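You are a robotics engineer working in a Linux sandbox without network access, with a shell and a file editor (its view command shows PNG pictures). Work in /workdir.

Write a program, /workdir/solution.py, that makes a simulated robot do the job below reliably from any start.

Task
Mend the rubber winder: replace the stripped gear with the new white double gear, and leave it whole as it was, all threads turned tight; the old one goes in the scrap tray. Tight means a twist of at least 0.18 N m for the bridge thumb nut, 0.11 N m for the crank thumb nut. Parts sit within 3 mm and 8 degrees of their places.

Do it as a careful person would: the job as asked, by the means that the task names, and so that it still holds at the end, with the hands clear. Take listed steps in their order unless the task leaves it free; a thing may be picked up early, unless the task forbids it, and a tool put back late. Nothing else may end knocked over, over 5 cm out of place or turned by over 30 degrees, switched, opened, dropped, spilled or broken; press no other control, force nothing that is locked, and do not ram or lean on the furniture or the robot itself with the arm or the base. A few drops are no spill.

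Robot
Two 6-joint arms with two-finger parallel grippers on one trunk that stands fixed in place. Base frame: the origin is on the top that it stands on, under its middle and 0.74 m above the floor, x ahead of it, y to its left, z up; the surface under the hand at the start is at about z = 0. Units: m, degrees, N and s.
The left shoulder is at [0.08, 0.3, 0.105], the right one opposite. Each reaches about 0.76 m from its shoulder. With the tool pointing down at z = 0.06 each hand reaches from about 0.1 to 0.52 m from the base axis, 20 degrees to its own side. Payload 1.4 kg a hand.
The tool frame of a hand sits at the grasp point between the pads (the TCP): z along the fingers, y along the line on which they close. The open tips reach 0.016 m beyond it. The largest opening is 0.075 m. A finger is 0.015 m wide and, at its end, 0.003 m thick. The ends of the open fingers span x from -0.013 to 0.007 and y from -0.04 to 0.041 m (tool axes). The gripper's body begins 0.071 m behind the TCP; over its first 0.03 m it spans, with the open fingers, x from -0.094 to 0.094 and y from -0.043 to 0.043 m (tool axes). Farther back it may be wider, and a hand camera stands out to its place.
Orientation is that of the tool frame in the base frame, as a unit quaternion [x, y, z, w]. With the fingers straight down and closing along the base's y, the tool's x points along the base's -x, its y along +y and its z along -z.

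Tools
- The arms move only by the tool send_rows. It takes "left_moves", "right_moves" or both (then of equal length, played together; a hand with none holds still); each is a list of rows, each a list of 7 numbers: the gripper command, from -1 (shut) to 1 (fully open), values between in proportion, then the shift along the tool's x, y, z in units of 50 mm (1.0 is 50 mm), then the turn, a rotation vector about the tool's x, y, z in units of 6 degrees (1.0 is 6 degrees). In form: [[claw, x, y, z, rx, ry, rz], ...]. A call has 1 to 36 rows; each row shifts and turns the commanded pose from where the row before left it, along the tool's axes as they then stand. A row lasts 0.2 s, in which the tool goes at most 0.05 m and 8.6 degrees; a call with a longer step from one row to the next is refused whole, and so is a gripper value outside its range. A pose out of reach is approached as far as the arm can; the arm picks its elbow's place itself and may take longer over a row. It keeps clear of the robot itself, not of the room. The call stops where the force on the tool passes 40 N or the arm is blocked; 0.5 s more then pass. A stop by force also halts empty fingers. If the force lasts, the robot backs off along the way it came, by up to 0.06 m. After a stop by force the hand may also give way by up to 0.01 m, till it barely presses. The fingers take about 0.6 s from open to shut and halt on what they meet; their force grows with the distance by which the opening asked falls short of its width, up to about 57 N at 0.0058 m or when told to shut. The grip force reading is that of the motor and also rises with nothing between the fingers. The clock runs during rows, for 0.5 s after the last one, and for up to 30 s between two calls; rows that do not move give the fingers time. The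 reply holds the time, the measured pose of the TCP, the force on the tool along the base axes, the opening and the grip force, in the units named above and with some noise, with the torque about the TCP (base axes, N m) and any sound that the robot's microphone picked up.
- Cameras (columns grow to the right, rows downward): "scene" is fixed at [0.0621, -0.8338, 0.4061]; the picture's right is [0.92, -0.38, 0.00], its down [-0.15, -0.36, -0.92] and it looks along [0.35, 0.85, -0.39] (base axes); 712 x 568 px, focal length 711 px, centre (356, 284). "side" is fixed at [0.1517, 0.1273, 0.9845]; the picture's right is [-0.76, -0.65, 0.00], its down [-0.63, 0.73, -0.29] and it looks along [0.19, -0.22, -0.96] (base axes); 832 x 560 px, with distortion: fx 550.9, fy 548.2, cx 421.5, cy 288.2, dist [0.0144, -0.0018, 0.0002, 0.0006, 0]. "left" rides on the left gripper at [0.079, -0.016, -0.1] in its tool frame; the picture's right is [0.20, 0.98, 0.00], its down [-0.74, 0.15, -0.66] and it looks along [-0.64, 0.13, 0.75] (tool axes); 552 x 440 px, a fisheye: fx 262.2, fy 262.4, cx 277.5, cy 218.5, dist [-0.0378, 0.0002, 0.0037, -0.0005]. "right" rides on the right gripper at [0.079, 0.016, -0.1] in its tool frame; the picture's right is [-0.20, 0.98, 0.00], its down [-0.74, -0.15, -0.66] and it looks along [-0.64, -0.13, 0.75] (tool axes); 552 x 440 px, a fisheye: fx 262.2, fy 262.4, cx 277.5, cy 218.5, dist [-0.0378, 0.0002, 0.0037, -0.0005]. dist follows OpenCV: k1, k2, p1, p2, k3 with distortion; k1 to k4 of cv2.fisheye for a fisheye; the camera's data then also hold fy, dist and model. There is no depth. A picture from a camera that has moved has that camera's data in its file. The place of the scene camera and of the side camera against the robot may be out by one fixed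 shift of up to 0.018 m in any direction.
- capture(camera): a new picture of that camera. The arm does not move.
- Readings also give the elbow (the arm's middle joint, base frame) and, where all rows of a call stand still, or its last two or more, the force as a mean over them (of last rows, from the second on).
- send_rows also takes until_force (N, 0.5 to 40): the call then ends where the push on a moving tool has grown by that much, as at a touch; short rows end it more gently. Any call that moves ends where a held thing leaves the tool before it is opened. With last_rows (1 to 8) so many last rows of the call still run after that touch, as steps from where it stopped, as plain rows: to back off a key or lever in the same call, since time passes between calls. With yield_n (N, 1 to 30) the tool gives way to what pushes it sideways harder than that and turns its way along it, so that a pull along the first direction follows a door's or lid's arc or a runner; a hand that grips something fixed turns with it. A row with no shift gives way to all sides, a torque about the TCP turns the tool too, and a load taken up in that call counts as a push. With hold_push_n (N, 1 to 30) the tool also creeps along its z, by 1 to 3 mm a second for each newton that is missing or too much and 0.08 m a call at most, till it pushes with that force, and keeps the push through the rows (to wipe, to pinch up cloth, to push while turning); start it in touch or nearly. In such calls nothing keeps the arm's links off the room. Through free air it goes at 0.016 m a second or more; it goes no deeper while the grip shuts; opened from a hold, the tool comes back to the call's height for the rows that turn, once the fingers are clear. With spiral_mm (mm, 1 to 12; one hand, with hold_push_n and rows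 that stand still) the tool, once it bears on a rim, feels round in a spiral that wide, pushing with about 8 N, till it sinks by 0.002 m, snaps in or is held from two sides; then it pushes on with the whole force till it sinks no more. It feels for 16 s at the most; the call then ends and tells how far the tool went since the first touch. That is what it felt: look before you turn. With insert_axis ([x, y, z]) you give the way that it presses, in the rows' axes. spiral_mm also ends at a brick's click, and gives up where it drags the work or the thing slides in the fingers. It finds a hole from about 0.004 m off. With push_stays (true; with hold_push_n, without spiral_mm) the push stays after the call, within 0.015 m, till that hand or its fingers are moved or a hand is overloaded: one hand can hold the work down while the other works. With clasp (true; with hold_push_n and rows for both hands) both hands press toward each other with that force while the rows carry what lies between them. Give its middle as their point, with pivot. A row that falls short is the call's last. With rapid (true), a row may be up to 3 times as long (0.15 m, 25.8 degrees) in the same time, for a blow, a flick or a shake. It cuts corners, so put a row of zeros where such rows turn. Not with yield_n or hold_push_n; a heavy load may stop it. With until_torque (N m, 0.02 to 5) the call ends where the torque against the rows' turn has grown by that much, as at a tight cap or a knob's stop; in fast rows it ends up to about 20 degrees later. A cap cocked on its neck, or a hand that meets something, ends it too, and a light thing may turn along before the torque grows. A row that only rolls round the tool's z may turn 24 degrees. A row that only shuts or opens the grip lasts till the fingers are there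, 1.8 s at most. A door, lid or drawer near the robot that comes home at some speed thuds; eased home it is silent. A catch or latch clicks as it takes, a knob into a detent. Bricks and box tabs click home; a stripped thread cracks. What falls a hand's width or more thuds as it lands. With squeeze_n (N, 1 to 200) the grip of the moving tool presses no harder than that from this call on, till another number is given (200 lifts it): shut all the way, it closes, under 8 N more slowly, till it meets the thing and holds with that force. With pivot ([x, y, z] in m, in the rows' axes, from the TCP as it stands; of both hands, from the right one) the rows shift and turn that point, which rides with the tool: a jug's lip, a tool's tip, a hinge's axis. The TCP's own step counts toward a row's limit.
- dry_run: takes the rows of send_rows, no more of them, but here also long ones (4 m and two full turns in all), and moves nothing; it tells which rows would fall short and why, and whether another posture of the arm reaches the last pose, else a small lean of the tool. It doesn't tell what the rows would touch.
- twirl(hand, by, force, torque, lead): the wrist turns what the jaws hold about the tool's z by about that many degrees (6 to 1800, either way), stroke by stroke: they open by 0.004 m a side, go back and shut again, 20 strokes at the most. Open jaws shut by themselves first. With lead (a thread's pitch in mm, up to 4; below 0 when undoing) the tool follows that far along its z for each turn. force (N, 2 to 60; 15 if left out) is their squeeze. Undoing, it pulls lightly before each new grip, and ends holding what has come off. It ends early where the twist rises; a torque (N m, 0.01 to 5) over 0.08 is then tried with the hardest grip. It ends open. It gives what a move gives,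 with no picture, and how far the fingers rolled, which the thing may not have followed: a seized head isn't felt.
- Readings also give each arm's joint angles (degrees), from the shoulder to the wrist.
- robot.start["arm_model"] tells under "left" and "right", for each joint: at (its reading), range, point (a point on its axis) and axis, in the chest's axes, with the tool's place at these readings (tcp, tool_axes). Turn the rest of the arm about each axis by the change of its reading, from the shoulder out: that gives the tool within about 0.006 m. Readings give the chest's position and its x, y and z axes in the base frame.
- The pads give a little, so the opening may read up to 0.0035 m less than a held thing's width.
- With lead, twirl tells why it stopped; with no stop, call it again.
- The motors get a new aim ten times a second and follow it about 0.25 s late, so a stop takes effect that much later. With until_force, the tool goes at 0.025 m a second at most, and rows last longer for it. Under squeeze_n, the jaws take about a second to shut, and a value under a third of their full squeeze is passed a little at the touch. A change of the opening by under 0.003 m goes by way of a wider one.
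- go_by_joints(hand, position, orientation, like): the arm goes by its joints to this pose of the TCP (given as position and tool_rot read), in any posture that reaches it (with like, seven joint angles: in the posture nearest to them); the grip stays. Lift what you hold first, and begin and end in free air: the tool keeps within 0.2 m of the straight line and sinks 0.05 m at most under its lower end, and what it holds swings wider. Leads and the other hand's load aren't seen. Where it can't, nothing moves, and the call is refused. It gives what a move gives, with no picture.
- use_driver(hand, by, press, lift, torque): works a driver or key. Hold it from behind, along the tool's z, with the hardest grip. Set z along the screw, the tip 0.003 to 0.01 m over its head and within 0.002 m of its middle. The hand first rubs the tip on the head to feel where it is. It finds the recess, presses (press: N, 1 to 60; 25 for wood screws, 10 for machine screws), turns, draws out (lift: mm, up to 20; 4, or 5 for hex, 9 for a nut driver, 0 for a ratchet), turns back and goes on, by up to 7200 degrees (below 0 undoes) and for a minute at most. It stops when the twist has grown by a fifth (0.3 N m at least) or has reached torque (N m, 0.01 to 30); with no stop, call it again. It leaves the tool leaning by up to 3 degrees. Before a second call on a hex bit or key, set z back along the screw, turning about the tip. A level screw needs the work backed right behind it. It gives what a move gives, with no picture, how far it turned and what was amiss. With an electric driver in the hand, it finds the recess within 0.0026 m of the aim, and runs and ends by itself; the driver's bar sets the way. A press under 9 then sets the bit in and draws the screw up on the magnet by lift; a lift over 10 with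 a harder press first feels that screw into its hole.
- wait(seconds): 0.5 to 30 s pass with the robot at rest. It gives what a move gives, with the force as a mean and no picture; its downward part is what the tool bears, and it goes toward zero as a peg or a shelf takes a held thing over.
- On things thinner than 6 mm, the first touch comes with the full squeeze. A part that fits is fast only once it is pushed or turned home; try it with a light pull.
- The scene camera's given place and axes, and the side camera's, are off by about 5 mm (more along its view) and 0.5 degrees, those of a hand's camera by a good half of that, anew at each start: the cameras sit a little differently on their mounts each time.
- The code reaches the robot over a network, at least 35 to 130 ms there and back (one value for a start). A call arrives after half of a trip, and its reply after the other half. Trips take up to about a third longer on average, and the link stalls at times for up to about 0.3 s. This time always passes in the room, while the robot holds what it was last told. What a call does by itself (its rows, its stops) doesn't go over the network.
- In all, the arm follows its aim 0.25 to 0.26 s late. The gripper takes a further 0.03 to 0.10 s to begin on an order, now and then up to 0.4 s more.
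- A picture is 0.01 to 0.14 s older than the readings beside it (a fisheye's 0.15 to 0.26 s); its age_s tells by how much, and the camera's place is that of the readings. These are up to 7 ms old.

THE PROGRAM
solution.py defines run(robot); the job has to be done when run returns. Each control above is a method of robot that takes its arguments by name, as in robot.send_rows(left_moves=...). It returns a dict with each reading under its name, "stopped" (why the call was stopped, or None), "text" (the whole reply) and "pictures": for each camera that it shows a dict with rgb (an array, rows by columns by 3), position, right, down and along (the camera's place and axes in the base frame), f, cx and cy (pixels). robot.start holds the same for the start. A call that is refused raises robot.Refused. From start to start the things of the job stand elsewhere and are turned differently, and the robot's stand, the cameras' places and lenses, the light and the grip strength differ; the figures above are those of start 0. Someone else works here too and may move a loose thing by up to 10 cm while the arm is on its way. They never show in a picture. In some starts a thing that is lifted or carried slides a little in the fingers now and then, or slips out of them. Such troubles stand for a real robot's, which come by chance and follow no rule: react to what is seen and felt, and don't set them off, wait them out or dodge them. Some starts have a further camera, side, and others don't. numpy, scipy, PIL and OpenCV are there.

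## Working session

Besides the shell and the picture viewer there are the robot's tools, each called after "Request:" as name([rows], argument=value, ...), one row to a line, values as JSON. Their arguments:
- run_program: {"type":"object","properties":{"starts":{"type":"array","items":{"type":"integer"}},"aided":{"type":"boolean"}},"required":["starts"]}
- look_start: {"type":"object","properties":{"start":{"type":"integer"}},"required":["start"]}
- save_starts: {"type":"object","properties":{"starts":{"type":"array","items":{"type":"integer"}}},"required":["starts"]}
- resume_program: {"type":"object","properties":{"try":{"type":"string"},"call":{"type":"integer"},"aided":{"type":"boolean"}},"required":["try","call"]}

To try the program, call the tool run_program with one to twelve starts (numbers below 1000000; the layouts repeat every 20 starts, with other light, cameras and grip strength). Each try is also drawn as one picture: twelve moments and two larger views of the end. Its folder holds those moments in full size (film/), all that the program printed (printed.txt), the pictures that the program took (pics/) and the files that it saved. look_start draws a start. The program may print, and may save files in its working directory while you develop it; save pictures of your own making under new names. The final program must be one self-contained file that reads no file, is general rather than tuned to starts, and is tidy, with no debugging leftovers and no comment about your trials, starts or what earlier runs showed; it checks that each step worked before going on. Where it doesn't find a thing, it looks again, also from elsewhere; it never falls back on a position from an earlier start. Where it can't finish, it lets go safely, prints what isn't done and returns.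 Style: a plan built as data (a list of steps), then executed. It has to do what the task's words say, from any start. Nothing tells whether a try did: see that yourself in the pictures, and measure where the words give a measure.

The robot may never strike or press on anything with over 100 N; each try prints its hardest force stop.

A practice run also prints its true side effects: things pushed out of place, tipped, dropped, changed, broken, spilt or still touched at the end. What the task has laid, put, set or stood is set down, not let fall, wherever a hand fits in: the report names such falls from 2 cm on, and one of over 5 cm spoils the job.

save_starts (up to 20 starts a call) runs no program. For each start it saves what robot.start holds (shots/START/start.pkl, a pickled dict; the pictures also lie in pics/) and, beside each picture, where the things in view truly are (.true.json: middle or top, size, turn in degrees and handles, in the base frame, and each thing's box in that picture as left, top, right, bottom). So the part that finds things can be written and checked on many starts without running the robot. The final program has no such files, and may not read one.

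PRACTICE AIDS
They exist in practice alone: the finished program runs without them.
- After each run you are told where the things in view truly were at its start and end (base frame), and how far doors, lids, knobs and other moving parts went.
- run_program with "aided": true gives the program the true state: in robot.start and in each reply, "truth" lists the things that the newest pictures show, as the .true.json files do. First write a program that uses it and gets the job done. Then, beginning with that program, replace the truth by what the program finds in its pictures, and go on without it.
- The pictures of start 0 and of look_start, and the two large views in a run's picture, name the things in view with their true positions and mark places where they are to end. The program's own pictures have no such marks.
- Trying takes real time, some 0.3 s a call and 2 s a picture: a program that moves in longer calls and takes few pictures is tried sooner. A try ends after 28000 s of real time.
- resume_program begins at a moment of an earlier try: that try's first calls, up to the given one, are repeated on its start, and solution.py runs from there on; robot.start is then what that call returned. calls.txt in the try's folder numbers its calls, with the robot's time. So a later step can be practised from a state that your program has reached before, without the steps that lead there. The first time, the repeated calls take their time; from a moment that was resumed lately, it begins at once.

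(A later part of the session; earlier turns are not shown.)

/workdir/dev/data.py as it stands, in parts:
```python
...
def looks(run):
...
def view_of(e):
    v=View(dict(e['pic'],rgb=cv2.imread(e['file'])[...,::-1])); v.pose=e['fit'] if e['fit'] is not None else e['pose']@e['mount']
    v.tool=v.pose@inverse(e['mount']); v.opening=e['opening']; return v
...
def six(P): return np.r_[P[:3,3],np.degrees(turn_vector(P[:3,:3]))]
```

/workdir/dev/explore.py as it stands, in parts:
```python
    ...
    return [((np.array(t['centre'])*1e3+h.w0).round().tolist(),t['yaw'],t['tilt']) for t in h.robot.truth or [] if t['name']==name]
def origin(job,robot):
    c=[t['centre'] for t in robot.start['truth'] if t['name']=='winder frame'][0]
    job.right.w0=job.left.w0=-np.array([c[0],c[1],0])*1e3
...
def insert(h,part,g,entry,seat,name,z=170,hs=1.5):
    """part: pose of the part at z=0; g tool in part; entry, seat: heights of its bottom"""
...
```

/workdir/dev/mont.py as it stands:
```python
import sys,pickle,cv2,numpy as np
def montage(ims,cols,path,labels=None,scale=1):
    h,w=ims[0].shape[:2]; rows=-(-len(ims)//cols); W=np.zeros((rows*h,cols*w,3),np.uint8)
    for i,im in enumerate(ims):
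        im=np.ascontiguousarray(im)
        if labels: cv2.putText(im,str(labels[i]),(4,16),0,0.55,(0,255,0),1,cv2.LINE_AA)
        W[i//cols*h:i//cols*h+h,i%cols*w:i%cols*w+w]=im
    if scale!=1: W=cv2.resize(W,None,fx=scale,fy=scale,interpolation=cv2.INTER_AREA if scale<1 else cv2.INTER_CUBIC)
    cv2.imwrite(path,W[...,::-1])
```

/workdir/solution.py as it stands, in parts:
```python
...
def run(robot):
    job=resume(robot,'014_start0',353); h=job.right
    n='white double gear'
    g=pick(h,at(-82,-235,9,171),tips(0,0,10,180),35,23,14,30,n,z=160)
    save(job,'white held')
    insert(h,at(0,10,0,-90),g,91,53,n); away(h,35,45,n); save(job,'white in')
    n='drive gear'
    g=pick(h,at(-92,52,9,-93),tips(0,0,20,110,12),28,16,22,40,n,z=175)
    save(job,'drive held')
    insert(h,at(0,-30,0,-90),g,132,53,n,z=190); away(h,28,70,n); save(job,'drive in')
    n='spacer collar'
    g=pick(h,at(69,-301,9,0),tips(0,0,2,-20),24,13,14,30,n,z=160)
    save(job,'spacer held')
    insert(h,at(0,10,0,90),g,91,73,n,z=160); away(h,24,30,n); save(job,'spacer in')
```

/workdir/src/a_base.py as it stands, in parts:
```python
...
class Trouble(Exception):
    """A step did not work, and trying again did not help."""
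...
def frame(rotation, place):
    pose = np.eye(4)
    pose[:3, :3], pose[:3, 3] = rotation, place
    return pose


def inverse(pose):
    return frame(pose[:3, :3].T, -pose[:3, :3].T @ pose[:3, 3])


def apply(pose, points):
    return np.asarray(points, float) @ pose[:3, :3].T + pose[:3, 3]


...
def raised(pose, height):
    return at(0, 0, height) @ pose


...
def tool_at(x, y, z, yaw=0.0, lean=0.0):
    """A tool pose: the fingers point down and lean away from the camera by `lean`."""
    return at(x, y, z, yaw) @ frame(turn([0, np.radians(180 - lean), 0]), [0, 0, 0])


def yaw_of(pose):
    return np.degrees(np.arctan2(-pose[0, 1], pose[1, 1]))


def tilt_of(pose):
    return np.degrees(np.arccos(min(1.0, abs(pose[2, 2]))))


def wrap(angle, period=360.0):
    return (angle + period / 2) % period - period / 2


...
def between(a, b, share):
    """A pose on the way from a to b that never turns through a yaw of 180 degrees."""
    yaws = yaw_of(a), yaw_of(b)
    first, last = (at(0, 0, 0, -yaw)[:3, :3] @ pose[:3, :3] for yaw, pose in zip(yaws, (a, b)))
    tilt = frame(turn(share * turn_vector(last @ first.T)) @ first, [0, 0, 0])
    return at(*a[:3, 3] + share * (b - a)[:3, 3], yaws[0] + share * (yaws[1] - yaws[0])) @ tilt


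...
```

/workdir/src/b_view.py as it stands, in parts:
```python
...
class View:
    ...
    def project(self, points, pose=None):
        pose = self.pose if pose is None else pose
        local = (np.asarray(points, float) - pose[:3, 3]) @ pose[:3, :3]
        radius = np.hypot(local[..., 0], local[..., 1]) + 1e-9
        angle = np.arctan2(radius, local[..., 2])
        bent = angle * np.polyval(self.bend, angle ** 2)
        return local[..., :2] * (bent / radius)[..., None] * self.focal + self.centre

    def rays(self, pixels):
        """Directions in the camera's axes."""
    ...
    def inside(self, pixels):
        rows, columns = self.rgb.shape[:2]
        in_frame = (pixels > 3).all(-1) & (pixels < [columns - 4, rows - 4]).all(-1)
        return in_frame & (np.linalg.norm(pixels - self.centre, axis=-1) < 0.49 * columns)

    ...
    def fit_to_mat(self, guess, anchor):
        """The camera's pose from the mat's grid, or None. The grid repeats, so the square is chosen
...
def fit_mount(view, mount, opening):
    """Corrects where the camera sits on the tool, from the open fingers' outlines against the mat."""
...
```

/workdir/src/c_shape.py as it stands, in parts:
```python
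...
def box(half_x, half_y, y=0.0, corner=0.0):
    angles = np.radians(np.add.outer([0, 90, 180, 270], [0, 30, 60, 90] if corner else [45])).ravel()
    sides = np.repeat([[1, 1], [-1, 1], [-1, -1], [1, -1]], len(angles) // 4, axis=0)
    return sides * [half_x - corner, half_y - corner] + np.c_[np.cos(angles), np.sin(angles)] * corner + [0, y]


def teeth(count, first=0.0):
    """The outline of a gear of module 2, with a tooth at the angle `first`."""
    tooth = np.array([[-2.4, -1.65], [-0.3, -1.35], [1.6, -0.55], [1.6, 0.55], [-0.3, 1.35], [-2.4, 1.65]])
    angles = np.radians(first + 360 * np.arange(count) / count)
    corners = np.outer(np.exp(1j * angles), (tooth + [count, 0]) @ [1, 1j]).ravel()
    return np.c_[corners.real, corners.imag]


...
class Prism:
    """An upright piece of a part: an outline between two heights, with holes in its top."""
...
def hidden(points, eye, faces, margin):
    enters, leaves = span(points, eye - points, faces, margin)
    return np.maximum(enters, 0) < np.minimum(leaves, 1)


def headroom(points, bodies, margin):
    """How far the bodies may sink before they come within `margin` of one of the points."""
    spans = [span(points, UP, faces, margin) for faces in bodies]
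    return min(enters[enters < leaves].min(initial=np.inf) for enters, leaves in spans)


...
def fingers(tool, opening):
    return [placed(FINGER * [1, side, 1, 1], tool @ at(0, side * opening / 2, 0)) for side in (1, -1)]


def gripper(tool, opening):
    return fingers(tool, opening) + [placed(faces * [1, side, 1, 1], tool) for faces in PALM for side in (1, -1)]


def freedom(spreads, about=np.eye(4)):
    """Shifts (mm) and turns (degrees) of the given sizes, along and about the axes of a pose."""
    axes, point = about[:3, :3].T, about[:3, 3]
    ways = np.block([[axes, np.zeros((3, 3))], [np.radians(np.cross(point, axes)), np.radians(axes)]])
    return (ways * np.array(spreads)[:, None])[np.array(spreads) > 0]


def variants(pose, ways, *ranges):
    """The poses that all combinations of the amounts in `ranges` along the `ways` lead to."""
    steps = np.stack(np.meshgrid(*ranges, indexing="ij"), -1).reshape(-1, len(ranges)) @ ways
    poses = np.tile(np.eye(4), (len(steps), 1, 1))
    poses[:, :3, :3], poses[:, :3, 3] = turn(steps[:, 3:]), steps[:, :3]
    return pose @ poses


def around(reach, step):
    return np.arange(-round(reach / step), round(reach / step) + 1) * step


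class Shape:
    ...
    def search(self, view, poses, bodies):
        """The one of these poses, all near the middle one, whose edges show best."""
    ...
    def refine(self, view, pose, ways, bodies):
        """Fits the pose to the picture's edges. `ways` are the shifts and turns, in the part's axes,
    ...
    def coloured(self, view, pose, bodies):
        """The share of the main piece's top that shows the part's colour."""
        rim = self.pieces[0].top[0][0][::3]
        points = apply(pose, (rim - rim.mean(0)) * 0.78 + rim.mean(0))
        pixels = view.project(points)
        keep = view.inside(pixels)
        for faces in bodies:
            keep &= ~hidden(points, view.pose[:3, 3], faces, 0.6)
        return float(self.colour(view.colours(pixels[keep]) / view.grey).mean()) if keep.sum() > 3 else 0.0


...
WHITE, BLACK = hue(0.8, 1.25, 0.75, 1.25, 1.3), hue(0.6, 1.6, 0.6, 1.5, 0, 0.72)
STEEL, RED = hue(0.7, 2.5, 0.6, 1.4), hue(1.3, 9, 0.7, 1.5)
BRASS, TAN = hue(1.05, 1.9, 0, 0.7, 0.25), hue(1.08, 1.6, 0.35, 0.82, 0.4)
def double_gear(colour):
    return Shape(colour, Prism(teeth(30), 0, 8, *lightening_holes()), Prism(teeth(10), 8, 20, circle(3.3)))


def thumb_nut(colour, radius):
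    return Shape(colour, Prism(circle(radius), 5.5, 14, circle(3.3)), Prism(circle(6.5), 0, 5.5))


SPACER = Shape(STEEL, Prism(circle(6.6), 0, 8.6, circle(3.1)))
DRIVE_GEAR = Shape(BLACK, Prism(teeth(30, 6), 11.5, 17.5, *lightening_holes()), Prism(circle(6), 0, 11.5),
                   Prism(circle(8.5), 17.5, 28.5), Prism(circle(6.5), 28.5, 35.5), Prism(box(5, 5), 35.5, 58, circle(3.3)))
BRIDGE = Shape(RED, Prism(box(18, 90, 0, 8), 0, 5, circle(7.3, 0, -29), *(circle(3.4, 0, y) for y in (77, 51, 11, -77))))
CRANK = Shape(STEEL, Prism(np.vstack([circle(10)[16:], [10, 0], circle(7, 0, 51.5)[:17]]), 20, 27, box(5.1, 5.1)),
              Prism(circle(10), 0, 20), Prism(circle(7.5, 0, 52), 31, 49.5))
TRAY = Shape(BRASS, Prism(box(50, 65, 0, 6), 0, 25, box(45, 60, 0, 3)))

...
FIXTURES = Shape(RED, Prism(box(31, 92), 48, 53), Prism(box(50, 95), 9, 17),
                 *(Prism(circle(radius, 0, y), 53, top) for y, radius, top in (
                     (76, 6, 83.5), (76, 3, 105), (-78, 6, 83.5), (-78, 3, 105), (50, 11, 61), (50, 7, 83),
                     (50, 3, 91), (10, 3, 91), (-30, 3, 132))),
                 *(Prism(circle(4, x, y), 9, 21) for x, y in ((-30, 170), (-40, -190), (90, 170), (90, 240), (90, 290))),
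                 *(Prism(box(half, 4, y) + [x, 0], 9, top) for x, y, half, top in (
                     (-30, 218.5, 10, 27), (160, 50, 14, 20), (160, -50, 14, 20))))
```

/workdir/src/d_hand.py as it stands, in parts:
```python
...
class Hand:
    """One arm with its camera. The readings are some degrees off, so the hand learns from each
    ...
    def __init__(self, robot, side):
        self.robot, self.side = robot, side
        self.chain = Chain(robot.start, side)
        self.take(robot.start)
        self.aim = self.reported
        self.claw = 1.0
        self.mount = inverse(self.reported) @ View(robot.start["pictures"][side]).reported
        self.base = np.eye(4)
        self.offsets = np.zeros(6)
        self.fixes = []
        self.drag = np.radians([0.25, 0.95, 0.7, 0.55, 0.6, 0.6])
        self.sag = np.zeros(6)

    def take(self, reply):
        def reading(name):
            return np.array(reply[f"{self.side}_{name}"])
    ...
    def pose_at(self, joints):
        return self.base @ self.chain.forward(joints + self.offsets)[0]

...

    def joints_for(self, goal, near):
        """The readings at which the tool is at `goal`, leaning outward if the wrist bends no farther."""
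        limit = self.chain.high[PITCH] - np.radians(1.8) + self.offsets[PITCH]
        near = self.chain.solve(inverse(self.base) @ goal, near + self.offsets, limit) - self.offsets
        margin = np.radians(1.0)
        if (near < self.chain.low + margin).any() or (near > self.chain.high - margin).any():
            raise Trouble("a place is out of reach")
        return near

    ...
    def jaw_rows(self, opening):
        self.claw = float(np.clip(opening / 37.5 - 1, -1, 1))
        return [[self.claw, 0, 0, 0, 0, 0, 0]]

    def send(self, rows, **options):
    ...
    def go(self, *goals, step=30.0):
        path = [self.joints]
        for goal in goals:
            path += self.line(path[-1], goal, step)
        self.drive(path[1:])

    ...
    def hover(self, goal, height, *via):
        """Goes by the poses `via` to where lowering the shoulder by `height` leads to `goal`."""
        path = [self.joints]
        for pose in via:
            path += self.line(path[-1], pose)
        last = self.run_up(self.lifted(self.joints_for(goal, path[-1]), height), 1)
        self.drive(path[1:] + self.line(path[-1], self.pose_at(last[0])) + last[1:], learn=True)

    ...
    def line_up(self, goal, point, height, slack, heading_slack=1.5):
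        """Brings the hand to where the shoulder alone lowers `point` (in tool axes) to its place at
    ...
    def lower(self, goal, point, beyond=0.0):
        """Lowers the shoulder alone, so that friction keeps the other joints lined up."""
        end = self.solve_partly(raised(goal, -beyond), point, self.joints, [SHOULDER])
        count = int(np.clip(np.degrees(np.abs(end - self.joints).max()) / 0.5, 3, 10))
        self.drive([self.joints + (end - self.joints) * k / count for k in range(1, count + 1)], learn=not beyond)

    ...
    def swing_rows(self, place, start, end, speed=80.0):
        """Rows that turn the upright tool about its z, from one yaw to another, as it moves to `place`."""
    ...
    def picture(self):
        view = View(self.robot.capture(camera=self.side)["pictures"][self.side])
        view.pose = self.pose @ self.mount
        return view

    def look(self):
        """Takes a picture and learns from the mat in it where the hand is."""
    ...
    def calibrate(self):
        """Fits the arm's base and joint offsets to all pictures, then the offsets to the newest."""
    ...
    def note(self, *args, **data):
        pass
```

View /workdir/pics/m1.png

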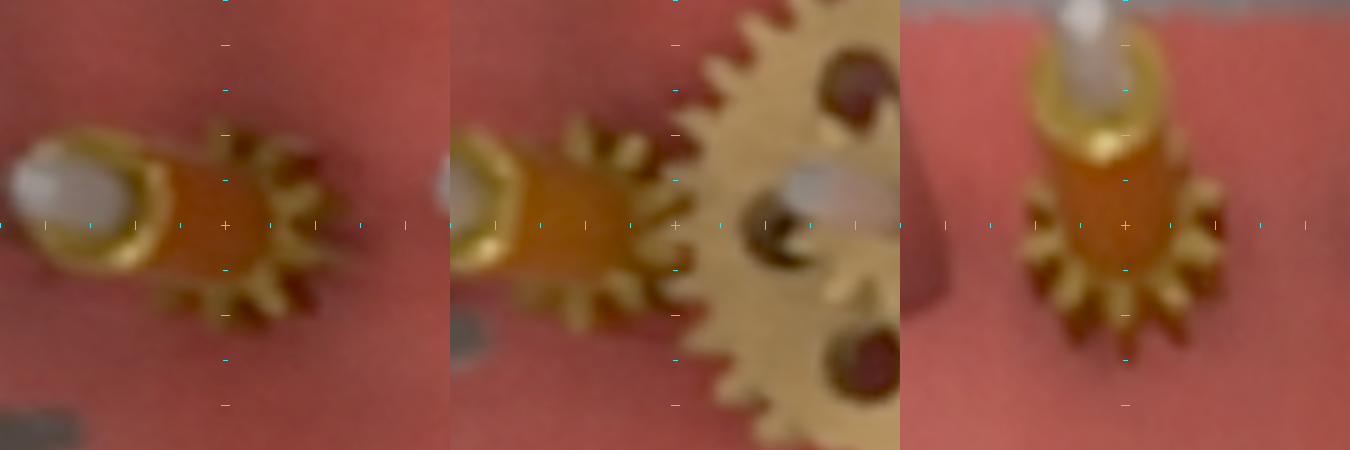

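```bash
cd /workdir; python - <<'E'
p='src/c_shape.py'; s=open(p).read()
s=s.replace("Prism(teeth(30), 0, 8,","Prism(teeth(30, 6), 0, 8,").replace("(160, 50, 14, 20), (160, -50, 14, 20)","(160, 60, 14, 20), (160, -60, 14, 20)")
s=s.replace("Prism(box(50, 65, 0, 6), 0, 25,","Prism(box(50, 65, 0, 6), 4, 25,")
s=s.replace('''        return float(self.colour(view.colours(pixels[keep]) / view.grey).mean()) if keep.sum() > 3 else 0.0
''','''        return float(self.colour(view.colours(pixels[keep]) / view.grey).mean()) if keep.mean() > 0.25 else None

    def candidates(self, view, bodies):
        """Poses on the mat at which the picture shows a patch of the part's colour and outline."""
        piece, cell = self.pieces[0], 2.0
        xs, ys = (np.arange(low, high, cell) for low, high in ((-190, 220), (-470, 470)))
        points = np.stack(np.meshgrid(xs, ys, MAT_Z + (piece.low + piece.high) / 2), -1)[:, :, 0]
        pixels = view.project(points)
        seen = view.inside(pixels) & (np.linalg.norm(points - view.pose[:3, 3], axis=-1) < 380)
        for faces in bodies:
            seen[seen] = ~hidden(points[seen], view.pose[:3, 3], faces, 1.0)
        colours = view.colours(pixels) / view.grey
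        likeness = self.colour(colours) * seen
        if self.colour is STEEL:
            light = np.log(colours[..., 1] + 0.05)
            likeness = likeness * np.minimum(1, 5 * np.abs(light - ndimage.median_filter(light, 15)))
        size = int(self.radius / cell) + 6
        found = []
        for yaw in range(0, 360, 6) if np.ptp(np.linalg.norm(piece.corners, axis=1)) > 3 else [0]:
            patch = np.zeros((2 * size + 1, 2 * size + 1), np.float32)
            cv2.fillPoly(patch, [np.round(piece.corners @ at(0, 0, 0, yaw)[:2, :2].T / cell + size).astype(np.int32)], 1)
            border = cv2.dilate(patch, np.ones((9, 9))) - cv2.dilate(patch, np.ones((3, 3)))
            match = cv2.filter2D(likeness.astype(np.float32), -1, patch / patch.sum() - border / border.sum())
            for row, column in np.argwhere((match > 0.3) & (match == ndimage.maximum_filter(match, 9))):
                found.append((match[row, column], xs[column], ys[row], yaw))
        return [at(x, y, MAT_Z, yaw) for _, x, y, yaw in sorted(found, reverse=True)[:5]]
''')
open(p,'w').write(s)

p='src/d_hand.py'; s=open(p).read()
s=s.replace('''        self.sag = np.zeros(6)

''','''        self.sag = np.zeros(6)
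        self.load, self.grasp = None, np.eye(4)

''',1)
s=s.replace('''    def joints_for(''','''    def bearing(self, place):
        """The yaw at which the camera is on the shoulder's side, and the distance from the shoulder."""
        x, y = place[:2] - apply(self.base, self.chain.points[SWING])[:2]
        return np.degrees(np.arctan2(y, x)), np.hypot(x, y)

    def bodies(self, tool, opening=None):
        """The gripper and what it holds, as convex bodies."""
        held = self.load.shape.bodies(tool @ self.grasp) if self.load else []
        return held + gripper(tool, opening or max(self.opening, 37.5 * (self.claw + 1)))

    def joints_for(''',1)
open(p,'w').write(s)
E
cat > src/e_job.py <<'E'
# ---------------------------------------------------------------- the parts

class Part:
    """A loose thing. `home` is its place on the winder and `pose` where it is thought to be. It is
    gripped with the fingertips `tips` above its underside, where it is `width` wide, with the tool at
    a yaw of `heading` to it; a turn by `period` (0: any turn) leaves it as it was. Going down onto the
    winder, its underside meets the first pin at the height `first` and a close fit at `snug`."""

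    def __init__(self, name, shape, home, width, tips, first, snug=None, heading=0, lean=0, period=0):
        self.name, self.shape, self.home, self.pose = name, shape, home, home
        self.width, self.tips, self.heading, self.lean, self.period = width, tips, heading, lean, period
        self.first, self.snug = first, snug or first

    @property
    def on_winder(self):
        return self.pose is not None and np.linalg.norm((self.pose - self.home)[:2, 3]) < 8 < self.pose[2, 3] - 40

    def grip(self, pose, yaw):
        """The tool's pose for gripping the part at `pose`, as near to `yaw` as the part allows."""
        turned = wrap(self.heading + yaw_of(pose) - yaw, self.period) if self.period else 0
        tool = pose @ tool_at(0, 0, self.tips, yaw + turned - yaw_of(pose), self.lean) @ at(0, 0, -TIP)
        return raised(tool, max(0.0, MAT_Z + 1 - apply(tool, FINGERTIP)[2]))


FINGERTIP = np.array([0, 0, TIP])


def make_parts():
    gear = dict(home=at(0, 10, 53), width=22.5, tips=10, first=91, heading=72, lean=8, period=36)
    parts = [Part("crank nut", thumb_nut(BLACK, 10.9), at(0, -30, 116), 22, 3.5, 132),
             Part("left nut", thumb_nut(BRASS, 12.9), at(0, 76, 88.5), 26, 3.5, 105),
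             Part("right nut", thumb_nut(BRASS, 12.9), at(0, -78, 88.5), 26, 3.5, 105),
             Part("crank", CRANK, at(0, -30, 88.5), 20, 10, 132, 111, heading=90, lean=17, period=360),
             Part("bridge", BRIDGE, at(0, -1, 83.5), 36, -6, 132, 105, heading=90, lean=8, period=360),
             Part("spacer", SPACER, at(0, 10, 73), 13, 1.5, 91, heading=70, lean=6),
             Part("drive gear", DRIVE_GEAR, at(0, -30, 53), 17, 20, 132, heading=20, lean=15, period=180),
             Part("old gear", double_gear(TAN), **gear),
             Part("new gear", double_gear(WHITE), **gear),
             Part("tray", TRAY, at(-30, 330, MAT_Z), 0, 0, 0, period=180)]
    return {part.name: part for part in parts}


def reddish(rgb):
    red, green, blue = np.moveaxis(rgb, -1, 0)
    return (red > 1.7 * green) & (red > 1.5 * blue) & (green < 1.45 * blue + 8) & (red > 45)


def find_winder(view):
    """The grid square, as a shift, in which the red bridge and deck cover most red pixels."""
    pixels = np.argwhere(reddish(view.rgb)[::2, ::2])[:, ::-1] * 2.0
    sight = view.rays(pixels) @ view.pose[:3, :3].T
    sight = sight[sight[:, 2] < -0.4]
    shifts = np.stack(np.meshgrid(np.arange(-8, 9), np.arange(-12, 13)), -1).reshape(-1, 2) * GRID_STEP
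    covered = np.zeros((len(shifts), len(sight)), bool)
    for z, half_width in ((88.5, 18), (83.5, 18), (53, 31), (48, 31)):
        hits = view.pose[:2, 3] + sight[:, :2] * (z - view.pose[2, 3]) / sight[:, 2:]
        covered |= (np.abs(hits - shifts[:, None] - [0, -1]) < [half_width + 1, 91]).all(-1)
    counts = covered.sum(1)
    return shifts[counts.argmax()] if counts.max() > max(300, 0.6 * len(sight)) else None


# ---------------------------------------------------------------- finding things

class Bench:
    """What is known of the things on the mat, and the ways of finding them and getting round them."""
    LOOKOUTS = [(-50, -150), (-50, -280), (-40, -20), (-50, 110), (40, -230), (30, 30), (-50, 250), (-130, -150)]

    def __init__(self, robot):
        self.right, self.left = Hand(robot, "right"), Hand(robot, "left")
        self.parts = make_parts()
        self.parts["new gear"].pose = None

    def standing(self, *but):
        held = self.right.load, self.left.load
        return [part for part in self.parts.values() if part.pose is not None and part not in held + but]

    def summits(self, *but):
        return np.vstack([FIXTURES.summit] + [apply(part.pose, part.shape.summit) for part in self.standing(*but)])

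    def screens(self, hand, part):
        """The bodies that may hide a part from the hand's camera."""
        bodies = fingers(hand.pose, hand.opening) + FIXTURES.bodies(np.eye(4))
        if hand.load not in (None, part):
            bodies += hand.load.shape.bodies(hand.pose @ hand.grasp)
        return bodies + [body for other in self.standing(part) for body in other.shape.bodies(other.pose)]

    def travel(self, hand, goal, height):
        """Goes over all that is in the way to where lowering the shoulder by `height` leads to `goal`."""
        start, end, summits, joints = hand.pose, raised(goal, height), self.summits(), hand.joints
        count = int(max(np.linalg.norm((end - start)[:2, 3]) / 24, abs(yaw_of(end) - yaw_of(start)) / 7, 1))
        poses = [between(start, end, k / count) for k in range(count + 1)]
        heights = []
        for pose in poses:
            near = summits[np.linalg.norm(summits[:, :2] - pose[:2, 3], axis=1) < 170]
            rise = 0.0
            for _ in range(3):
                joints = hand.joints_for(raised(pose, rise), joints)
                rise += max(0.0, -headroom(near, hand.bodies(hand.pose_at(joints)), 14))
            heights.append(pose[2, 3] + rise)
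        heights = np.minimum(np.maximum.accumulate(heights), np.maximum.accumulate(heights[::-1])[::-1])
        heights = ndimage.maximum_filter1d(heights, 3)
        hand.hover(goal, height, *(raised(pose, z - pose[2, 3]) for pose, z in zip(poses, heights)))

    def match(self, hand, view, part, pose, reach=4.5, swing=6):
        """The part's pose near the given one, or None if the picture does not show it there."""
        shape, bodies, ways = part.shape, self.screens(hand, part), freedom([1, 1, 1, 0, 0, 1])
        yaws = around(swing, 45 / shape.radius) if part.period else [0]
        if np.linalg.norm((pose - part.home)[:2, 3]) < 8 and pose[2, 3] > 48:
            pose = at(*part.home[:2, 3], pose[2, 3], yaw_of(pose))
            pose = shape.search(view, variants(pose, ways, around(0.6, 0.6), around(0.6, 0.6), around(reach, 0.7), yaws), bodies)
            pose, score = shape.refine(view, pose, freedom([0.15, 0.15, 2, 0.4, 0.4, 3 * bool(part.period)]), bodies)
        else:
            pose = shape.search(view, variants(pose, ways, around(reach, 0.9), around(reach, 0.9), [0], yaws), bodies)
            pose, score = shape.refine(view, pose, freedom([2, 2, 0, 0, 0, 3 * bool(part.period)]), bodies)
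        colour = shape.coloured(view, pose, bodies)
        hand.note("match", part=part.name, at=pose, score=score, colour=colour)
        return pose if score > 0.4 and (colour is None or colour > 0.5) else None

    def spot(self, hand, view, part):
        """Seeks a part all over the mat, as far as one picture shows it."""
        for pose in part.shape.candidates(view, self.screens(hand, part)):
            pose = self.match(hand, view, part, pose, 5.4, 90 if part.period in (36, 180) and part.first else 6)
            if pose is not None:
                return pose
        return None

    def seek(self, hand, part):
        """Looks for a part from one place after another, beginning near where it was."""
        near = np.array([-55, -160]) if part.pose is None else part.pose[:2, 3]
        part.pose = None
        lookouts = sorted(self.LOOKOUTS + [tuple(near)], key=lambda place: np.linalg.norm(place - near))
        for place in lookouts:
            yaw, distance = hand.bearing(np.array(place))
            if 150 < distance < 450:
                self.travel(hand, tool_at(*place, 130, yaw, 10), 0)
                part.pose = self.spot(hand, hand.look(), part)
                if part.pose is not None:
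                    return
        raise Trouble(f"the {part.name} is not to be found")


# ---------------------------------------------------------------- the job

class Job(Bench):
    """The steps of the plan. Each one raises Trouble unless it has seen or felt that it worked."""
    HOVER = 16

    def survey(self, _):
        hand = self.right
        hand.go(tool_at(*hand.pose[:2, 3], 190))
        for place in ((255, -200), (230, -120), (250, -280), (300, -200)):
            hand.go(tool_at(*place, 190, 0, 8))
            view = hand.picture()
            pose = view.fit_to_mat(at(-330, 170, 0) @ view.pose, inverse(hand.mount)[:3, 3])
            if pose is not None:
                view.pose = pose
                shift = find_winder(view)
                if shift is not None:
                    break
        else:
            raise Trouble("the winder is not to be seen")
        pose = at(*-shift, 0) @ pose
        hand.base = at(*(pose @ inverse(hand.mount) - hand.pose)[:2, 3], 0)
        hand.fixes.append((hand.joints, pose))
        hand.calibrate()
        self.seek(hand, self.parts["new gear"])
        self.set_mount(hand, ((-60, -200), (20, -250), (60, -170)))
        self.left.base = hand.base

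    def set_mount(self, hand, places):
        shifts = []
        for place in places:
            self.travel(hand, tool_at(*place, 90, hand.bearing(np.array(place))[0]), 0)
            shifts.append(fit_mount(hand.look(), hand.mount, hand.opening)[0][:3, 3])
        hand.mount = frame(hand.mount[:3, :3], np.median(shifts, 0))
        hand.calibrate()

    # ------------------------------------------------------------ picking up

    def is_free(self, hand, tool, opening, summits, margin):
        """Whether the hand can take a pose with its wrist not at its limit, and touch nothing."""
        if headroom(summits, hand.bodies(tool, opening), margin) < 0:
            return False
        try:
            joints = hand.joints_for(tool, hand.resting_joints(tool))
        except Trouble:
            return False
        return joints[PITCH] < hand.chain.high[PITCH] - np.radians(4)

    def heading_for(self, hand, part):
        """The yaw from which the part is best gripped where it stands."""
        bearing = hand.bearing(part.pose[:3, 3])[0]
        if part.on_winder:
            return part.heading or bearing
        summits = self.summits(part)
        for yaw in bearing + np.array([0, 30, -30, 60, -60, 90, -90]):
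            if self.is_free(hand, part.grip(part.pose, yaw), part.width + 14, summits, 5):
                return yaw
        return bearing

    def reach_for(self, hand, part, yaw=None):
        """Brings the open jaws round a part, finding it first if it is not where it was."""
        hand.claw = (part.width + 14) / 37.5 - 1
        for attempt in range(4):
            if attempt or part.pose is None:
                self.seek(hand, part)
            heading = self.heading_for(hand, part) if yaw is None else yaw
            self.travel(hand, part.grip(part.pose, heading), self.HOVER)
            for tries in range(4):
                pose = self.match(hand, hand.look(), part, part.pose)
                if pose is None:
                    break
                part.pose, goal = pose, part.grip(pose, heading)
                if hand.line_up(goal, FINGERTIP, self.HOVER, 1.2) or tries == 3:
                    hand.lower(goal, FINGERTIP, 0.7)
                    return
        raise Trouble(f"the {part.name} keeps getting lost")

    def close_on(self, hand, part):
        hand.grip()
        if not -4 < hand.opening - part.width < 2:
            hand.grip(part.width + 14)
            raise Trouble(f"the jaws missed the {part.name}")
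        pose = self.match(hand, hand.look(), part, part.pose, 3.6)
        part.pose = part.pose if pose is None else pose
        hand.load, hand.grasp = part, inverse(hand.pose) @ part.pose

    def check_grasp(self, hand):
        """Looks at the held part, and follows it if it has slid in the fingers."""
        part, view = hand.load, hand.look()
        if hand.opening < part.width - 5:
            hand.load = None
            raise Trouble(f"the {part.name} has slipped out")
        pose, bodies = hand.pose @ hand.grasp, fingers(hand.pose, hand.opening)
        pads, spins = inverse(hand.grasp) @ at(0, 0, 8), bool(part.period)
        kept, kept_score = part.shape.refine(view, pose, freedom([0.2, 0.2, 0.1, 0.2, 0.2, 0.5 * spins], pads), bodies)
        slid = variants(pose, freedom([1, 0, 1, 0, 1, 0], pads), around(3, 1.5), 4 + around(8, 0.8), around(12, 2))
        slid = part.shape.search(view, slid, bodies)
        slid, slid_score = part.shape.refine(view, slid, freedom([1, 0.5, 2, 1, 3, 2 * spins], pads), bodies)
        hand.note("grasp", part=part.name, was=pose, kept=kept, slid=slid, scores=(kept_score, slid_score))
        part.pose = slid if slid_score > kept_score + 0.12 else kept
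        hand.grasp = inverse(hand.pose) @ part.pose
        return view

    def fetch(self, hand, part):
        """Ends with the part in the hand, clear of what it stood on."""
        if hand.load is not part:
            self.reach_for(hand, part)
            self.close_on(hand, part)
        clear = part.first + 4 if part.on_winder else part.pose[2, 3] + 16
        start = hand.pose
        for extra in (5, 12, 20):
            hand.go(raised(start, max(0, clear - (start @ hand.grasp)[2, 3]) + extra), step=6)
            self.check_grasp(hand)
            if part.pose[2, 3] > clear:
                return
        raise Trouble(f"the {part.name} does not come free")

    # ------------------------------------------------------------ setting down

    def let_go(self, hand):
        """Opens the jaws, lifts them off and looks at how the part stands."""
        part = hand.load
        part.pose, hand.load = hand.pose @ hand.grasp, None
        hand.grip(part.width + 12)
        hand.go(raised(hand.pose, self.HOVER + 6), step=6)
        return hand.look()

    def turned_for(self, hand, pose, yaw, period=0):
        """The pose turned about its z, by whole periods, to bring the holding tool nearest to `yaw`."""
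        turned = wrap(yaw - yaw_of(pose @ inverse(hand.grasp)))
        return pose @ at(0, 0, 0, turned - wrap(turned, period) if period else turned)

    def free_spot(self, hand, part, grasp, hands=None):
        """The nearest place on the mat where the part can be set down and picked up again."""
        summits = self.summits(part)
        if self.trestles is not None and part.name != "bridge":
            summits = np.vstack([summits, apply(raised(self.trestles, 14), BRIDGE.summit)])
        loose = summits[len(FIXTURES.summit):]
        for place in sorted(MAT_POINTS, key=lambda place: np.linalg.norm(place[:2] - hand.pose[:2, 3])):
            if all(200 < each.bearing(place)[1] < 410 for each in hands or [hand]):
                yaw = hand.bearing(place)[0] - yaw_of(inverse(grasp))
                pose = at(*place, yaw)
                outline, bodies = apply(pose, part.shape.summit), part.shape.bodies(pose)
                if (outline[:, 0].min() > -135 and np.abs(outline[:, 1]).max() < 420
                        and headroom(summits, bodies, 14) > 0 and headroom(loose, bodies, 28) > 0
                        and self.is_free(hand, pose @ inverse(grasp), part.width + 14, summits, 14)):
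                    return pose
        raise Trouble(f"there is no room for the {part.name}")

    def set_down(self, hand, pose):
        part = hand.load
        self.travel(hand, pose @ inverse(hand.grasp), 26)
        self.check_grasp(hand)
        goal, point = pose @ inverse(hand.grasp), hand.grasp[:3, 3]
        hand.line_up(goal, point, 26, 3, 4)
        hand.lower(goal, point, 2.5)
        view = self.let_go(hand)
        part.pose = at(*part.pose[:2, 3], pose[2, 3], yaw_of(part.pose))
        found = self.match(hand, view, part, part.pose)
        if found is None:
            raise Trouble(f"the {part.name} does not stand as it was put")
        part.pose = found

    def thread(self, hand, home, seat):
        """Brings the held part over its pins and slides it down to the height `seat`."""
        part = hand.load
        entry, height = raised(home, part.snug - home[2, 3]), part.first - part.snug + 9
        for _ in range(5):
            self.travel(hand, entry @ inverse(hand.grasp), height)
            for _ in range(5):
                self.check_grasp(hand)
                goal, point = entry @ inverse(hand.grasp), hand.grasp[:3, 3]
                if hand.line_up(goal, point, height, 0.55, 0.5 if part.shape is BRIDGE else 1.5):
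                    break
            hand.lower(goal, point, 6)
            self.check_grasp(hand)
            hand.note("probe", part=part.name, off=gap(entry, part.pose))
            if part.pose[2, 3] < part.snug - 3.2:
                break
            self.fetch(hand, part)
        else:
            raise Trouble(f"the {part.name} does not go onto its pin")
        goal = raised(home, seat - home[2, 3] - 2) @ inverse(hand.grasp)
        hand.go(goal, step=4)
        for angle in (4, -4, 8, -8, 0):
            hand.note("seat", part=part.name, off=gap(home, hand.pose @ hand.grasp))
            if (hand.pose @ hand.grasp)[2, 3] < seat + 2:
                return
            hand.go(raised(home @ at(0, 0, 0, angle if part.shape is not BRIDGE else angle / 4), seat - home[2, 3] - 2) @ inverse(hand.grasp), step=4)
        raise Trouble(f"the {part.name} does not go home")

    # ------------------------------------------------------------ steps

    trestles = None

    def park(self, part):
        hand, bridge = self.right, self.parts["bridge"]
        nuts = [self.parts["left nut"], self.parts["right nut"]]
        self.fetch(hand, part)
        if part in nuts:
            if self.trestles is None:
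                self.trestles = self.free_spot(hand, bridge, inverse(bridge.grip(np.eye(4), 90)))
            spot = self.trestles @ at(0, -50 if part is nuts[1] else 50, 0)
            spot = self.turned_for(hand, spot, hand.bearing(spot[:3, 3])[0])
        elif part is bridge:
            left, right = (nut.pose[:3, 3] for nut in nuts)
            spot = at(*(left + right) / 2 + 14 * UP, np.degrees(np.arctan2(*(left - right)[:2] * [-1, 1])))
        else:
            spot = self.free_spot(hand, part, hand.grasp, [hand, self.left] if part.name == "old gear" else None)
        self.set_down(hand, spot)

    def rest_crank(self, part):
        hand = self.right
        self.fetch(hand, part)
        rest, height = at(-30, 170, 21), 9
        for _ in range(5):
            self.travel(hand, rest @ inverse(hand.grasp), height)
            for _ in range(5):
                self.check_grasp(hand)
                goal, point = rest @ inverse(hand.grasp), hand.grasp[:3, 3]
                if hand.line_up(goal, point, height, 0.7):
                    break
            hand.lower(goal, point, 6)
            hand.note("probe", part=part.name, off=gap(rest, hand.pose @ hand.grasp))
            if (hand.pose @ hand.grasp)[2, 3] < 21 - 3.2:
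                break
        else:
            raise Trouble("the crank does not go onto its rest")
        hand.go(raised(rest, -14) @ inverse(hand.grasp), step=4)
        view = self.let_go(hand)
        part.pose = self.match(hand, view, part, at(-30, 170, MAT_Z))

    def put_on(self, part):
        hand = self.right
        self.fetch(hand, part)
        home = self.turned_for(hand, part.home, part.heading or hand.bearing(part.home[:3, 3])[0], part.period)
        seat = part.home[2, 3] + (6 if part.name.endswith("nut") else 0)
        self.thread(hand, home, seat)
        view = self.let_go(hand)
        found = self.match(hand, view, part, part.pose)
        if found is None or found[2, 3] > seat + 2:
            raise Trouble(f"the {part.name} does not sit in its place")
        part.pose = found

    def scrap(self, part):
        hand, tray = self.left, self.parts["tray"]
        self.travel(self.right, tool_at(-60, -230, 130), 0)
        hand.go(raised(hand.pose, 40))
        hand.look()
        self.set_mount(hand, ((-60, 400), (40, 380), (40, 250)))
        self.seek(hand, tray)
        self.fetch(hand, part)
        spot = raised(tray.pose, 4)
        self.set_down(hand, self.turned_for(hand, spot, hand.bearing(spot[:3, 3])[0]))
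        self.travel(hand, tool_at(0, 400, 150), 0)

    # ------------------------------------------------------------ nuts

    def sweep(self, hand, nut):
        """The widest range of yaws through which the open jaws can turn round a nut."""
        bearing, summits = hand.bearing(nut.home[:3, 3])[0], self.summits(nut)
        yaws = bearing + around(105, 5)
        free = [headroom(summits[summits[:, 2] > nut.home[2, 3] + 19], gripper(nut.grip(nut.home, yaw), nut.width + 11), 2) > 0 for yaw in yaws]
        runs = ndimage.label(free)[0]
        yaws = yaws[runs == np.bincount(runs)[1:].argmax() + 1]
        return yaws[0], yaws[-1]

    def stroke(self, hand, nut, start, end, squeeze):
        """Swings the open jaws back to one yaw, grips the nut and turns it to the other."""
        place = nut.grip(nut.pose, start)[:3, 3] + 1.5 * UP
        hand.send(hand.jaw_rows(nut.width + 11) + hand.swing_rows(place, yaw_of(hand.pose), start), rapid=True)
        rise = (end - start) / 360
        hand.send(hand.jaw_rows(nut.width - squeeze) + hand.swing_rows(place + rise * UP, start, end), rapid=True)
        nut.pose = raised(nut.pose, np.clip(nut.pose[2, 3] + rise - nut.home[2, 3], 0, 6.2) + nut.home[2, 3] - nut.pose[2, 3])

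    def nut_height(self, hand, nut):
        pose = self.match(hand, hand.look(), nut, nut.pose, 2.1)
        nut.pose = nut.pose if pose is None else pose
        return nut.pose[2, 3] - nut.home[2, 3]

    def unscrew(self, nut):
        hand = self.right
        low, high = self.sweep(hand, nut)
        self.reach_for(hand, nut, low)
        nut.home = at(*nut.pose[:3, 3])
        needed = int(np.ceil(6.15 * 360 / (high - low)))
        for count in range(needed + 8):
            self.stroke(hand, nut, low, high, 5 if count == 0 else 2.8)
            if count % 3 == 0:
                self.nut_height(hand, nut)
            if count + 1 >= needed:
                hand.grip(nut.width - 4)
                start = hand.pose
                hand.go(raised(start, 8), step=4)
                if hand.pose[2, 3] > start[2, 3] + 3.5:
                    nut.pose = raised(nut.pose, hand.pose[2, 3] - start[2, 3])
                    self.close_on(hand, nut)
                    return
        raise Trouble(f"the {nut.name} does not come off")
E
python - <<'E'
p='/workdir/src/d_hand.py'; s=open(p).read()
s=s.replace('''    def joints_for(''','''    def resting_joints(self, tool):
        """Joint angles from which those for a pose are easily found."""
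        bearing = self.bearing(tool[:3, 3])[0]
        return np.radians([bearing, 20, 90, 70, 90, wrap(bearing - yaw_of(tool))])

    def joints_for(''',1)
open(p,'w').write(s)
E
cd dev; cat > t21.py <<'E'
from data import *
job=pickle.load(open('/workdir/runs/014_start0/state_353.pkl','rb')); old=job.right
class R:
    start=pickle.load(open('/workdir/shots/0/start.pkl','rb')); n=0;t=0
J=Job(R); h=J.right; h.base,h.offsets,h.mount=old.base,old.offsets,old.mount; J.left.base=h.base; h.joints=old.joints
for n in('crank nut','left nut','right nut'):
    print(n,J.sweep(h,J.parts[n]))
    if n=='crank nut': J.parts['crank'].pose=None; J.parts[n].pose=None
K=looks('011'); 
for k in (0,1,3):
    v=view_of(K[k]); h.joints=K[k]['joints']; h.offsets=K[k]['offsets']; h.base=K[k]['base']; h.opening=75; t=time.time(); P=J.spot(h,v,J.parts['new gear']); print(P is not None and six(P),time.time()-t,[(e['score'],e['colour']) for e in LOG if e['kind']=='match']); LOG.clear()
J.parts['new gear'].pose=at(-82,-235,9)
h.joints=old.joints
for n in('crank nut','bridge','spacer','drive gear','old gear'):
    p=J.parts[n]; t=time.time(); g=inverse(p.grip(np.eye(4),p.heading)); P=J.free_spot(h,p,g,[h,J.left] if n=='old gear' else None); print(n,six(P),time.time()-t); p.pose=P
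E
python t21.py
```

```text
crank nut (np.float64(-86.90935885465325), np.float64(123.09064114534675))
left nut (np.float64(-71.1916251142727), np.float64(138.8083748857273))
right nut (np.float64(-95.27644955943767), np.float64(34.723550440562335))
[ -81.74 -234.88    9.      0.      0.     81.06] 5.222530126571655 [(0.7799359560012817, 0.9181818181818182)]
[ -81.84 -234.75    9.      0.      0.     80.97] 2.1455702781677246 [(0.8074247241020203, 0.9090909090909091)]
False 0.494340181350708 []
crank nut [-120.     20.      9.      0.      0.     38.35] 0.9359159469604492
bridge [  90.   -140.      9.     -0.     -0.    -91.27] 0.727391242980957
spacer [-100.    -40.      9.      0.      0.    -46.64] 0.7110178470611572
drive gear [-100.     90.      9.      0.      0.     26.34] 1.2359869480133057
old gear [-80.   180.     9.     0.     0.   -18.59] 0.5353565216064453
```

```bash
cd /workdir; cat > dev/harness.py <<'E'
"""practice harness: counts calls, logs, pickles the job between steps"""
import pickle,os,sys,glob,types,numpy as np,time,traceback
np.set_printoptions(precision=2,suppress=True,linewidth=200)
def load_core():
    m=types.ModuleType('core'); sys.modules['core']=m
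    src=''.join(open(f).read() for f in sorted(glob.glob('/workdir/src/[a-z]_*.py')))
    open('core_used.py','w').write(src) if 'runs' in os.getcwd() else None
    exec(compile(src,'core_used.py','exec'),m.__dict__); return m
core=load_core()
class Proxy:
    def __init__(s,robot,n=0): s._r=robot; s.n=n; s.start=robot.start; s.Refused=robot.Refused; s.t=0; s.truth=None; s.npic=0
    def __getattr__(s,k):
        if k.startswith('_'): raise AttributeError(k)
        f=getattr(s._r,k)
        def g(**kw):
            s.n+=1; r=f(**kw); s.t=r.get('t',s.t)
            if 'truth' in r: s.truth=r['truth']
            if k=='capture': s.pic=list(r['pictures'].values())[0]
            txt=r.get('text','')
            if r.get('stopped') or any(w in txt for w in('hear','ound','thud','click','crack')): ev('%d SAYS %s | %s'%(s.n,r.get('stopped'),[l for l in txt.split('\n') if any(w in l for w in('hear','ound','thud','click','crack'))]))
            return r
        return g
    def __getstate__(s): return dict(n=s.n,t=s.t)
LOG=[]; STEP=['']; W0=[np.zeros(3)]
TN={'crank nut':'crank thumb nut','left nut':'bridge thumb nut','right nut':'bridge thumb nut','crank':'crank','bridge':'gear bridge','spacer':'spacer collar','drive gear':'drive gear','old gear':'stripped gear','new gear':'white double gear','tray':'scrap tray'}
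def ev(*a):
    if 'runs' in os.getcwd():
        with open('events.txt','a') as f: print(*a,file=f)
def f1(v): return '['+' '.join('%.1f'%x for x in v)+']'
def brief(P): return '%s y%.1f t%.1f'%(f1(P[:3,3]),core.yaw_of(P),core.tilt_of(P))
def true_of(truth,name,near):
    c=[t for t in truth or [] if t['name']==TN[name] and 'centre' in t]
    if not c: return 'T?'
    t=min(c,key=lambda t:np.linalg.norm(np.array(t['centre'])*1e3+W0[0]-near)); p=np.array(t['centre'])*1e3+W0[0]
    if name=='crank': a=np.radians(t['yaw']+90); p[:2]-=25.5*np.array([-np.sin(a),np.cos(a)])
    return 'T[%.0f %.0f %.1f] y%.0f t%d'%(p[0],p[1],p[2]-t['size'][2]*500,core.wrap(t['yaw']+90),t['tilt'])
D6=np.array([1,1,1,57.3,57.3,57.3])
def note(self,kind,**d):
    d.update(kind=kind,side=self.side,n=self.robot.n,t=self.robot.t,joints=self.joints,pose=self.pose,aim=self.aim,opening=self.opening,mount=self.mount,base=self.base,offsets=self.offsets,step=STEP[0],claw=self.claw,load=self.load and self.load.name,grasp=self.grasp,twist=self.twist)
    r=self.reply; d['F']=r.get(self.side+'_wrist_force'); d['Tq']=r.get(self.side+'_wrist_torque'); d['gf']=r.get(self.side+'_grip_force'); d['reported']=self.reported
    n=self.robot.n; truth=getattr(self.robot,'truth',None)
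    if 'view' in d:
        d.pop('view'); d['pic']={k:v for k,v in self.robot.pic.items() if k!='rgb'}; d['truth']=truth
        if JOB: d['poses']={k:p.pose for k,p in JOB[0].parts.items()}
        if d['fit'] is None: ev(n,'NO GRID',brief(self.pose))
        else:
            c=core.gap(self.pose,d['fit']@core.inverse(self.mount))*D6
            if np.abs(c).max()>3.5: ev(n,'big correction',f1(c))
    elif kind=='match': ev(n,'match',d['part'],brief(d['at']),'s%.2f c%s'%(d['score'],d['colour'] and round(d['colour'],2)),true_of(truth,d['part'],d['at'][:3,3]))
    elif kind=='grasp':
        g=core.inverse(d['was'])@d['slid']
        ev(n,'grasp',d['part'],brief(d['kept']),'s%.2f/%.2f'%d['scores'],'slid',f1(core.gap(d['was'],d['slid'])*D6),'op%.1f'%self.opening,true_of(truth,d['part'],d['kept'][:3,3]))
    elif kind in('probe','seat'): ev(n,kind,d['part'],f1(d['off']*D6),'F',d['F'])
    elif kind=='miss': ev(n,'   miss',f1(d['miss'][:2]),'%.1f'%np.degrees(d['miss'][5]),''.join('%d'%o for o in d['off']))
    elif kind=='say': ev(n,d['text'])
    LOG.append(d)
core.Hand.note=note; JOB=[]
def save(job,name):
    for h in (job.right,job.left): h.reply={k:v for k,v in h.reply.items() if k!='pictures'}
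    shapes={k:p.shape for k,p in job.parts.items()}
    for p in job.parts.values(): p.shape=None
    pickle.dump(job,open('state_%d.pkl'%job.right.robot.n,'wb')); pickle.dump(LOG,open('log.pkl','wb'))
    for k,p in job.parts.items(): p.shape=shapes[k]
    ev('== %s: call %d t %.0f cpu %.0f'%(name,job.right.robot.n,job.right.robot.t,time.process_time())); STEP[0]=name
def origin(robot):
    c=[t['centre'] for t in robot.start.get('truth',[]) if t['name']=='winder frame']
    if c: W0[0]=-np.array([c[0][0],c[0][1],0])*1e3
def begin(robot):
    origin(robot); JOB[:]=[core.Job(Proxy(robot))]; return JOB[0]
def load(folder,n):
    job=pickle.load(open(glob.glob('/workdir/runs/%s*/state_%d.pkl'%(folder,n))[0],'rb'))
    for k,p in core.make_parts().items():
        old=job.parts[k]; keep=old.pose,old.home; old.__dict__.update(p.__dict__); old.pose,old.home=keep
    return job
def resume(robot,folder,n):
    job=load(folder,n); p=Proxy(robot,n); origin(robot)
    job.right.robot=job.left.robot=p; JOB[:]=[job]
    for h in (job.right,job.left): h.take(robot.start) if h.side+'_position' in robot.start else 0
    return job
def err(h,G):
    return core.gap(G,h.pose)*D6
def start_no(): return int(os.getcwd().split('start')[-1])
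def play(job,plan,tries=2):
    for step,name in plan:
        for k in range(tries):
            try:
                (getattr(job,step) if isinstance(step,str) else lambda p:step(job,p))(job.parts.get(name)); break
            except core.Trouble as e: ev(job.right.robot.n,'TROUBLE',e); print(job.right.robot.n,step,name,e)
            except Exception: save(job,'crash'); raise
        else: save(job,'gave up'); return False
        save(job,'%s %s'%(getattr(step,'__name__',step),name))
    print('done',job.right.robot.t); return True
E
sed -i 's/^def origin(job,robot):/def origin_old(job,robot):/' dev/explore.py
cat > solution.py <<'E'
import sys; sys.path.insert(0,'/workdir/dev')
from harness import *
from core import *
def say(h,nut,*a):
    ev(h.robot.n,*a,'tool y%.1f z%.1f'%(yaw_of(h.pose),h.pose[2,3]),'tw %.3f'%h.twist,'op %.1f gf %.1f'%(h.opening,h.reply['right_grip_force']),true_of(h.robot.truth,nut.name,nut.pose[:3,3]))
def screw(job,nut):
    h=job.right; low,high=job.sweep(h,nut); job.reach_for(h,nut)
    for count in range(24):
        up=job.nut_height(h,nut); say(h,nut,'spin up %.2f'%up)
        if up<0.35: break
        job.stroke(h,nut,high,max(low,high-(up-0.1)*360),2.3)
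    job.stroke(h,nut,high,high-1,-3)
    yaw=high-1; place=h.pose[:3,3]
    for force in (4,4,4,4,4,4,4,4,6,9,13,18,25):
        step=20 if force==4 else 10
        h.grip(None,force); h.send(h.swing_rows(place,yaw,yaw-step,15)); yaw-=step; tw=h.twist; h.look(); say(h,nut,'force',force,'asked %.1f'%yaw,'tw0 %.3f'%tw)
        if abs(tw)>0.55: break
    h.grip(nut.width+12,200); h.go(raised(h.pose,20)); job.nut_height(h,nut)
FULL=[('survey',None),('unscrew','crank nut'),('park','crank nut'),('rest_crank','crank'),('unscrew','left nut'),('park','left nut'),('unscrew','right nut'),('park','right nut'),
 ('park','bridge'),('park','spacer'),('park','drive gear'),('park','old gear'),('put_on','new gear'),('put_on','drive gear'),('put_on','spacer'),('put_on','bridge'),
 ('put_on','right nut'),(screw,'right nut'),('put_on','left nut'),(screw,'left nut'),('put_on','crank'),('put_on','crank nut'),(screw,'crank nut'),('scrap','old gear')]
def run(robot):
    job=begin(robot)
    play(job,FULL if start_no()!=2 else [('survey',None),('unscrew','crank nut'),('put_on','crank nut'),(screw,'crank nut'),('unscrew','left nut'),('put_on','left nut'),(screw,'left nut')])
E
```

```text
(no output)
```

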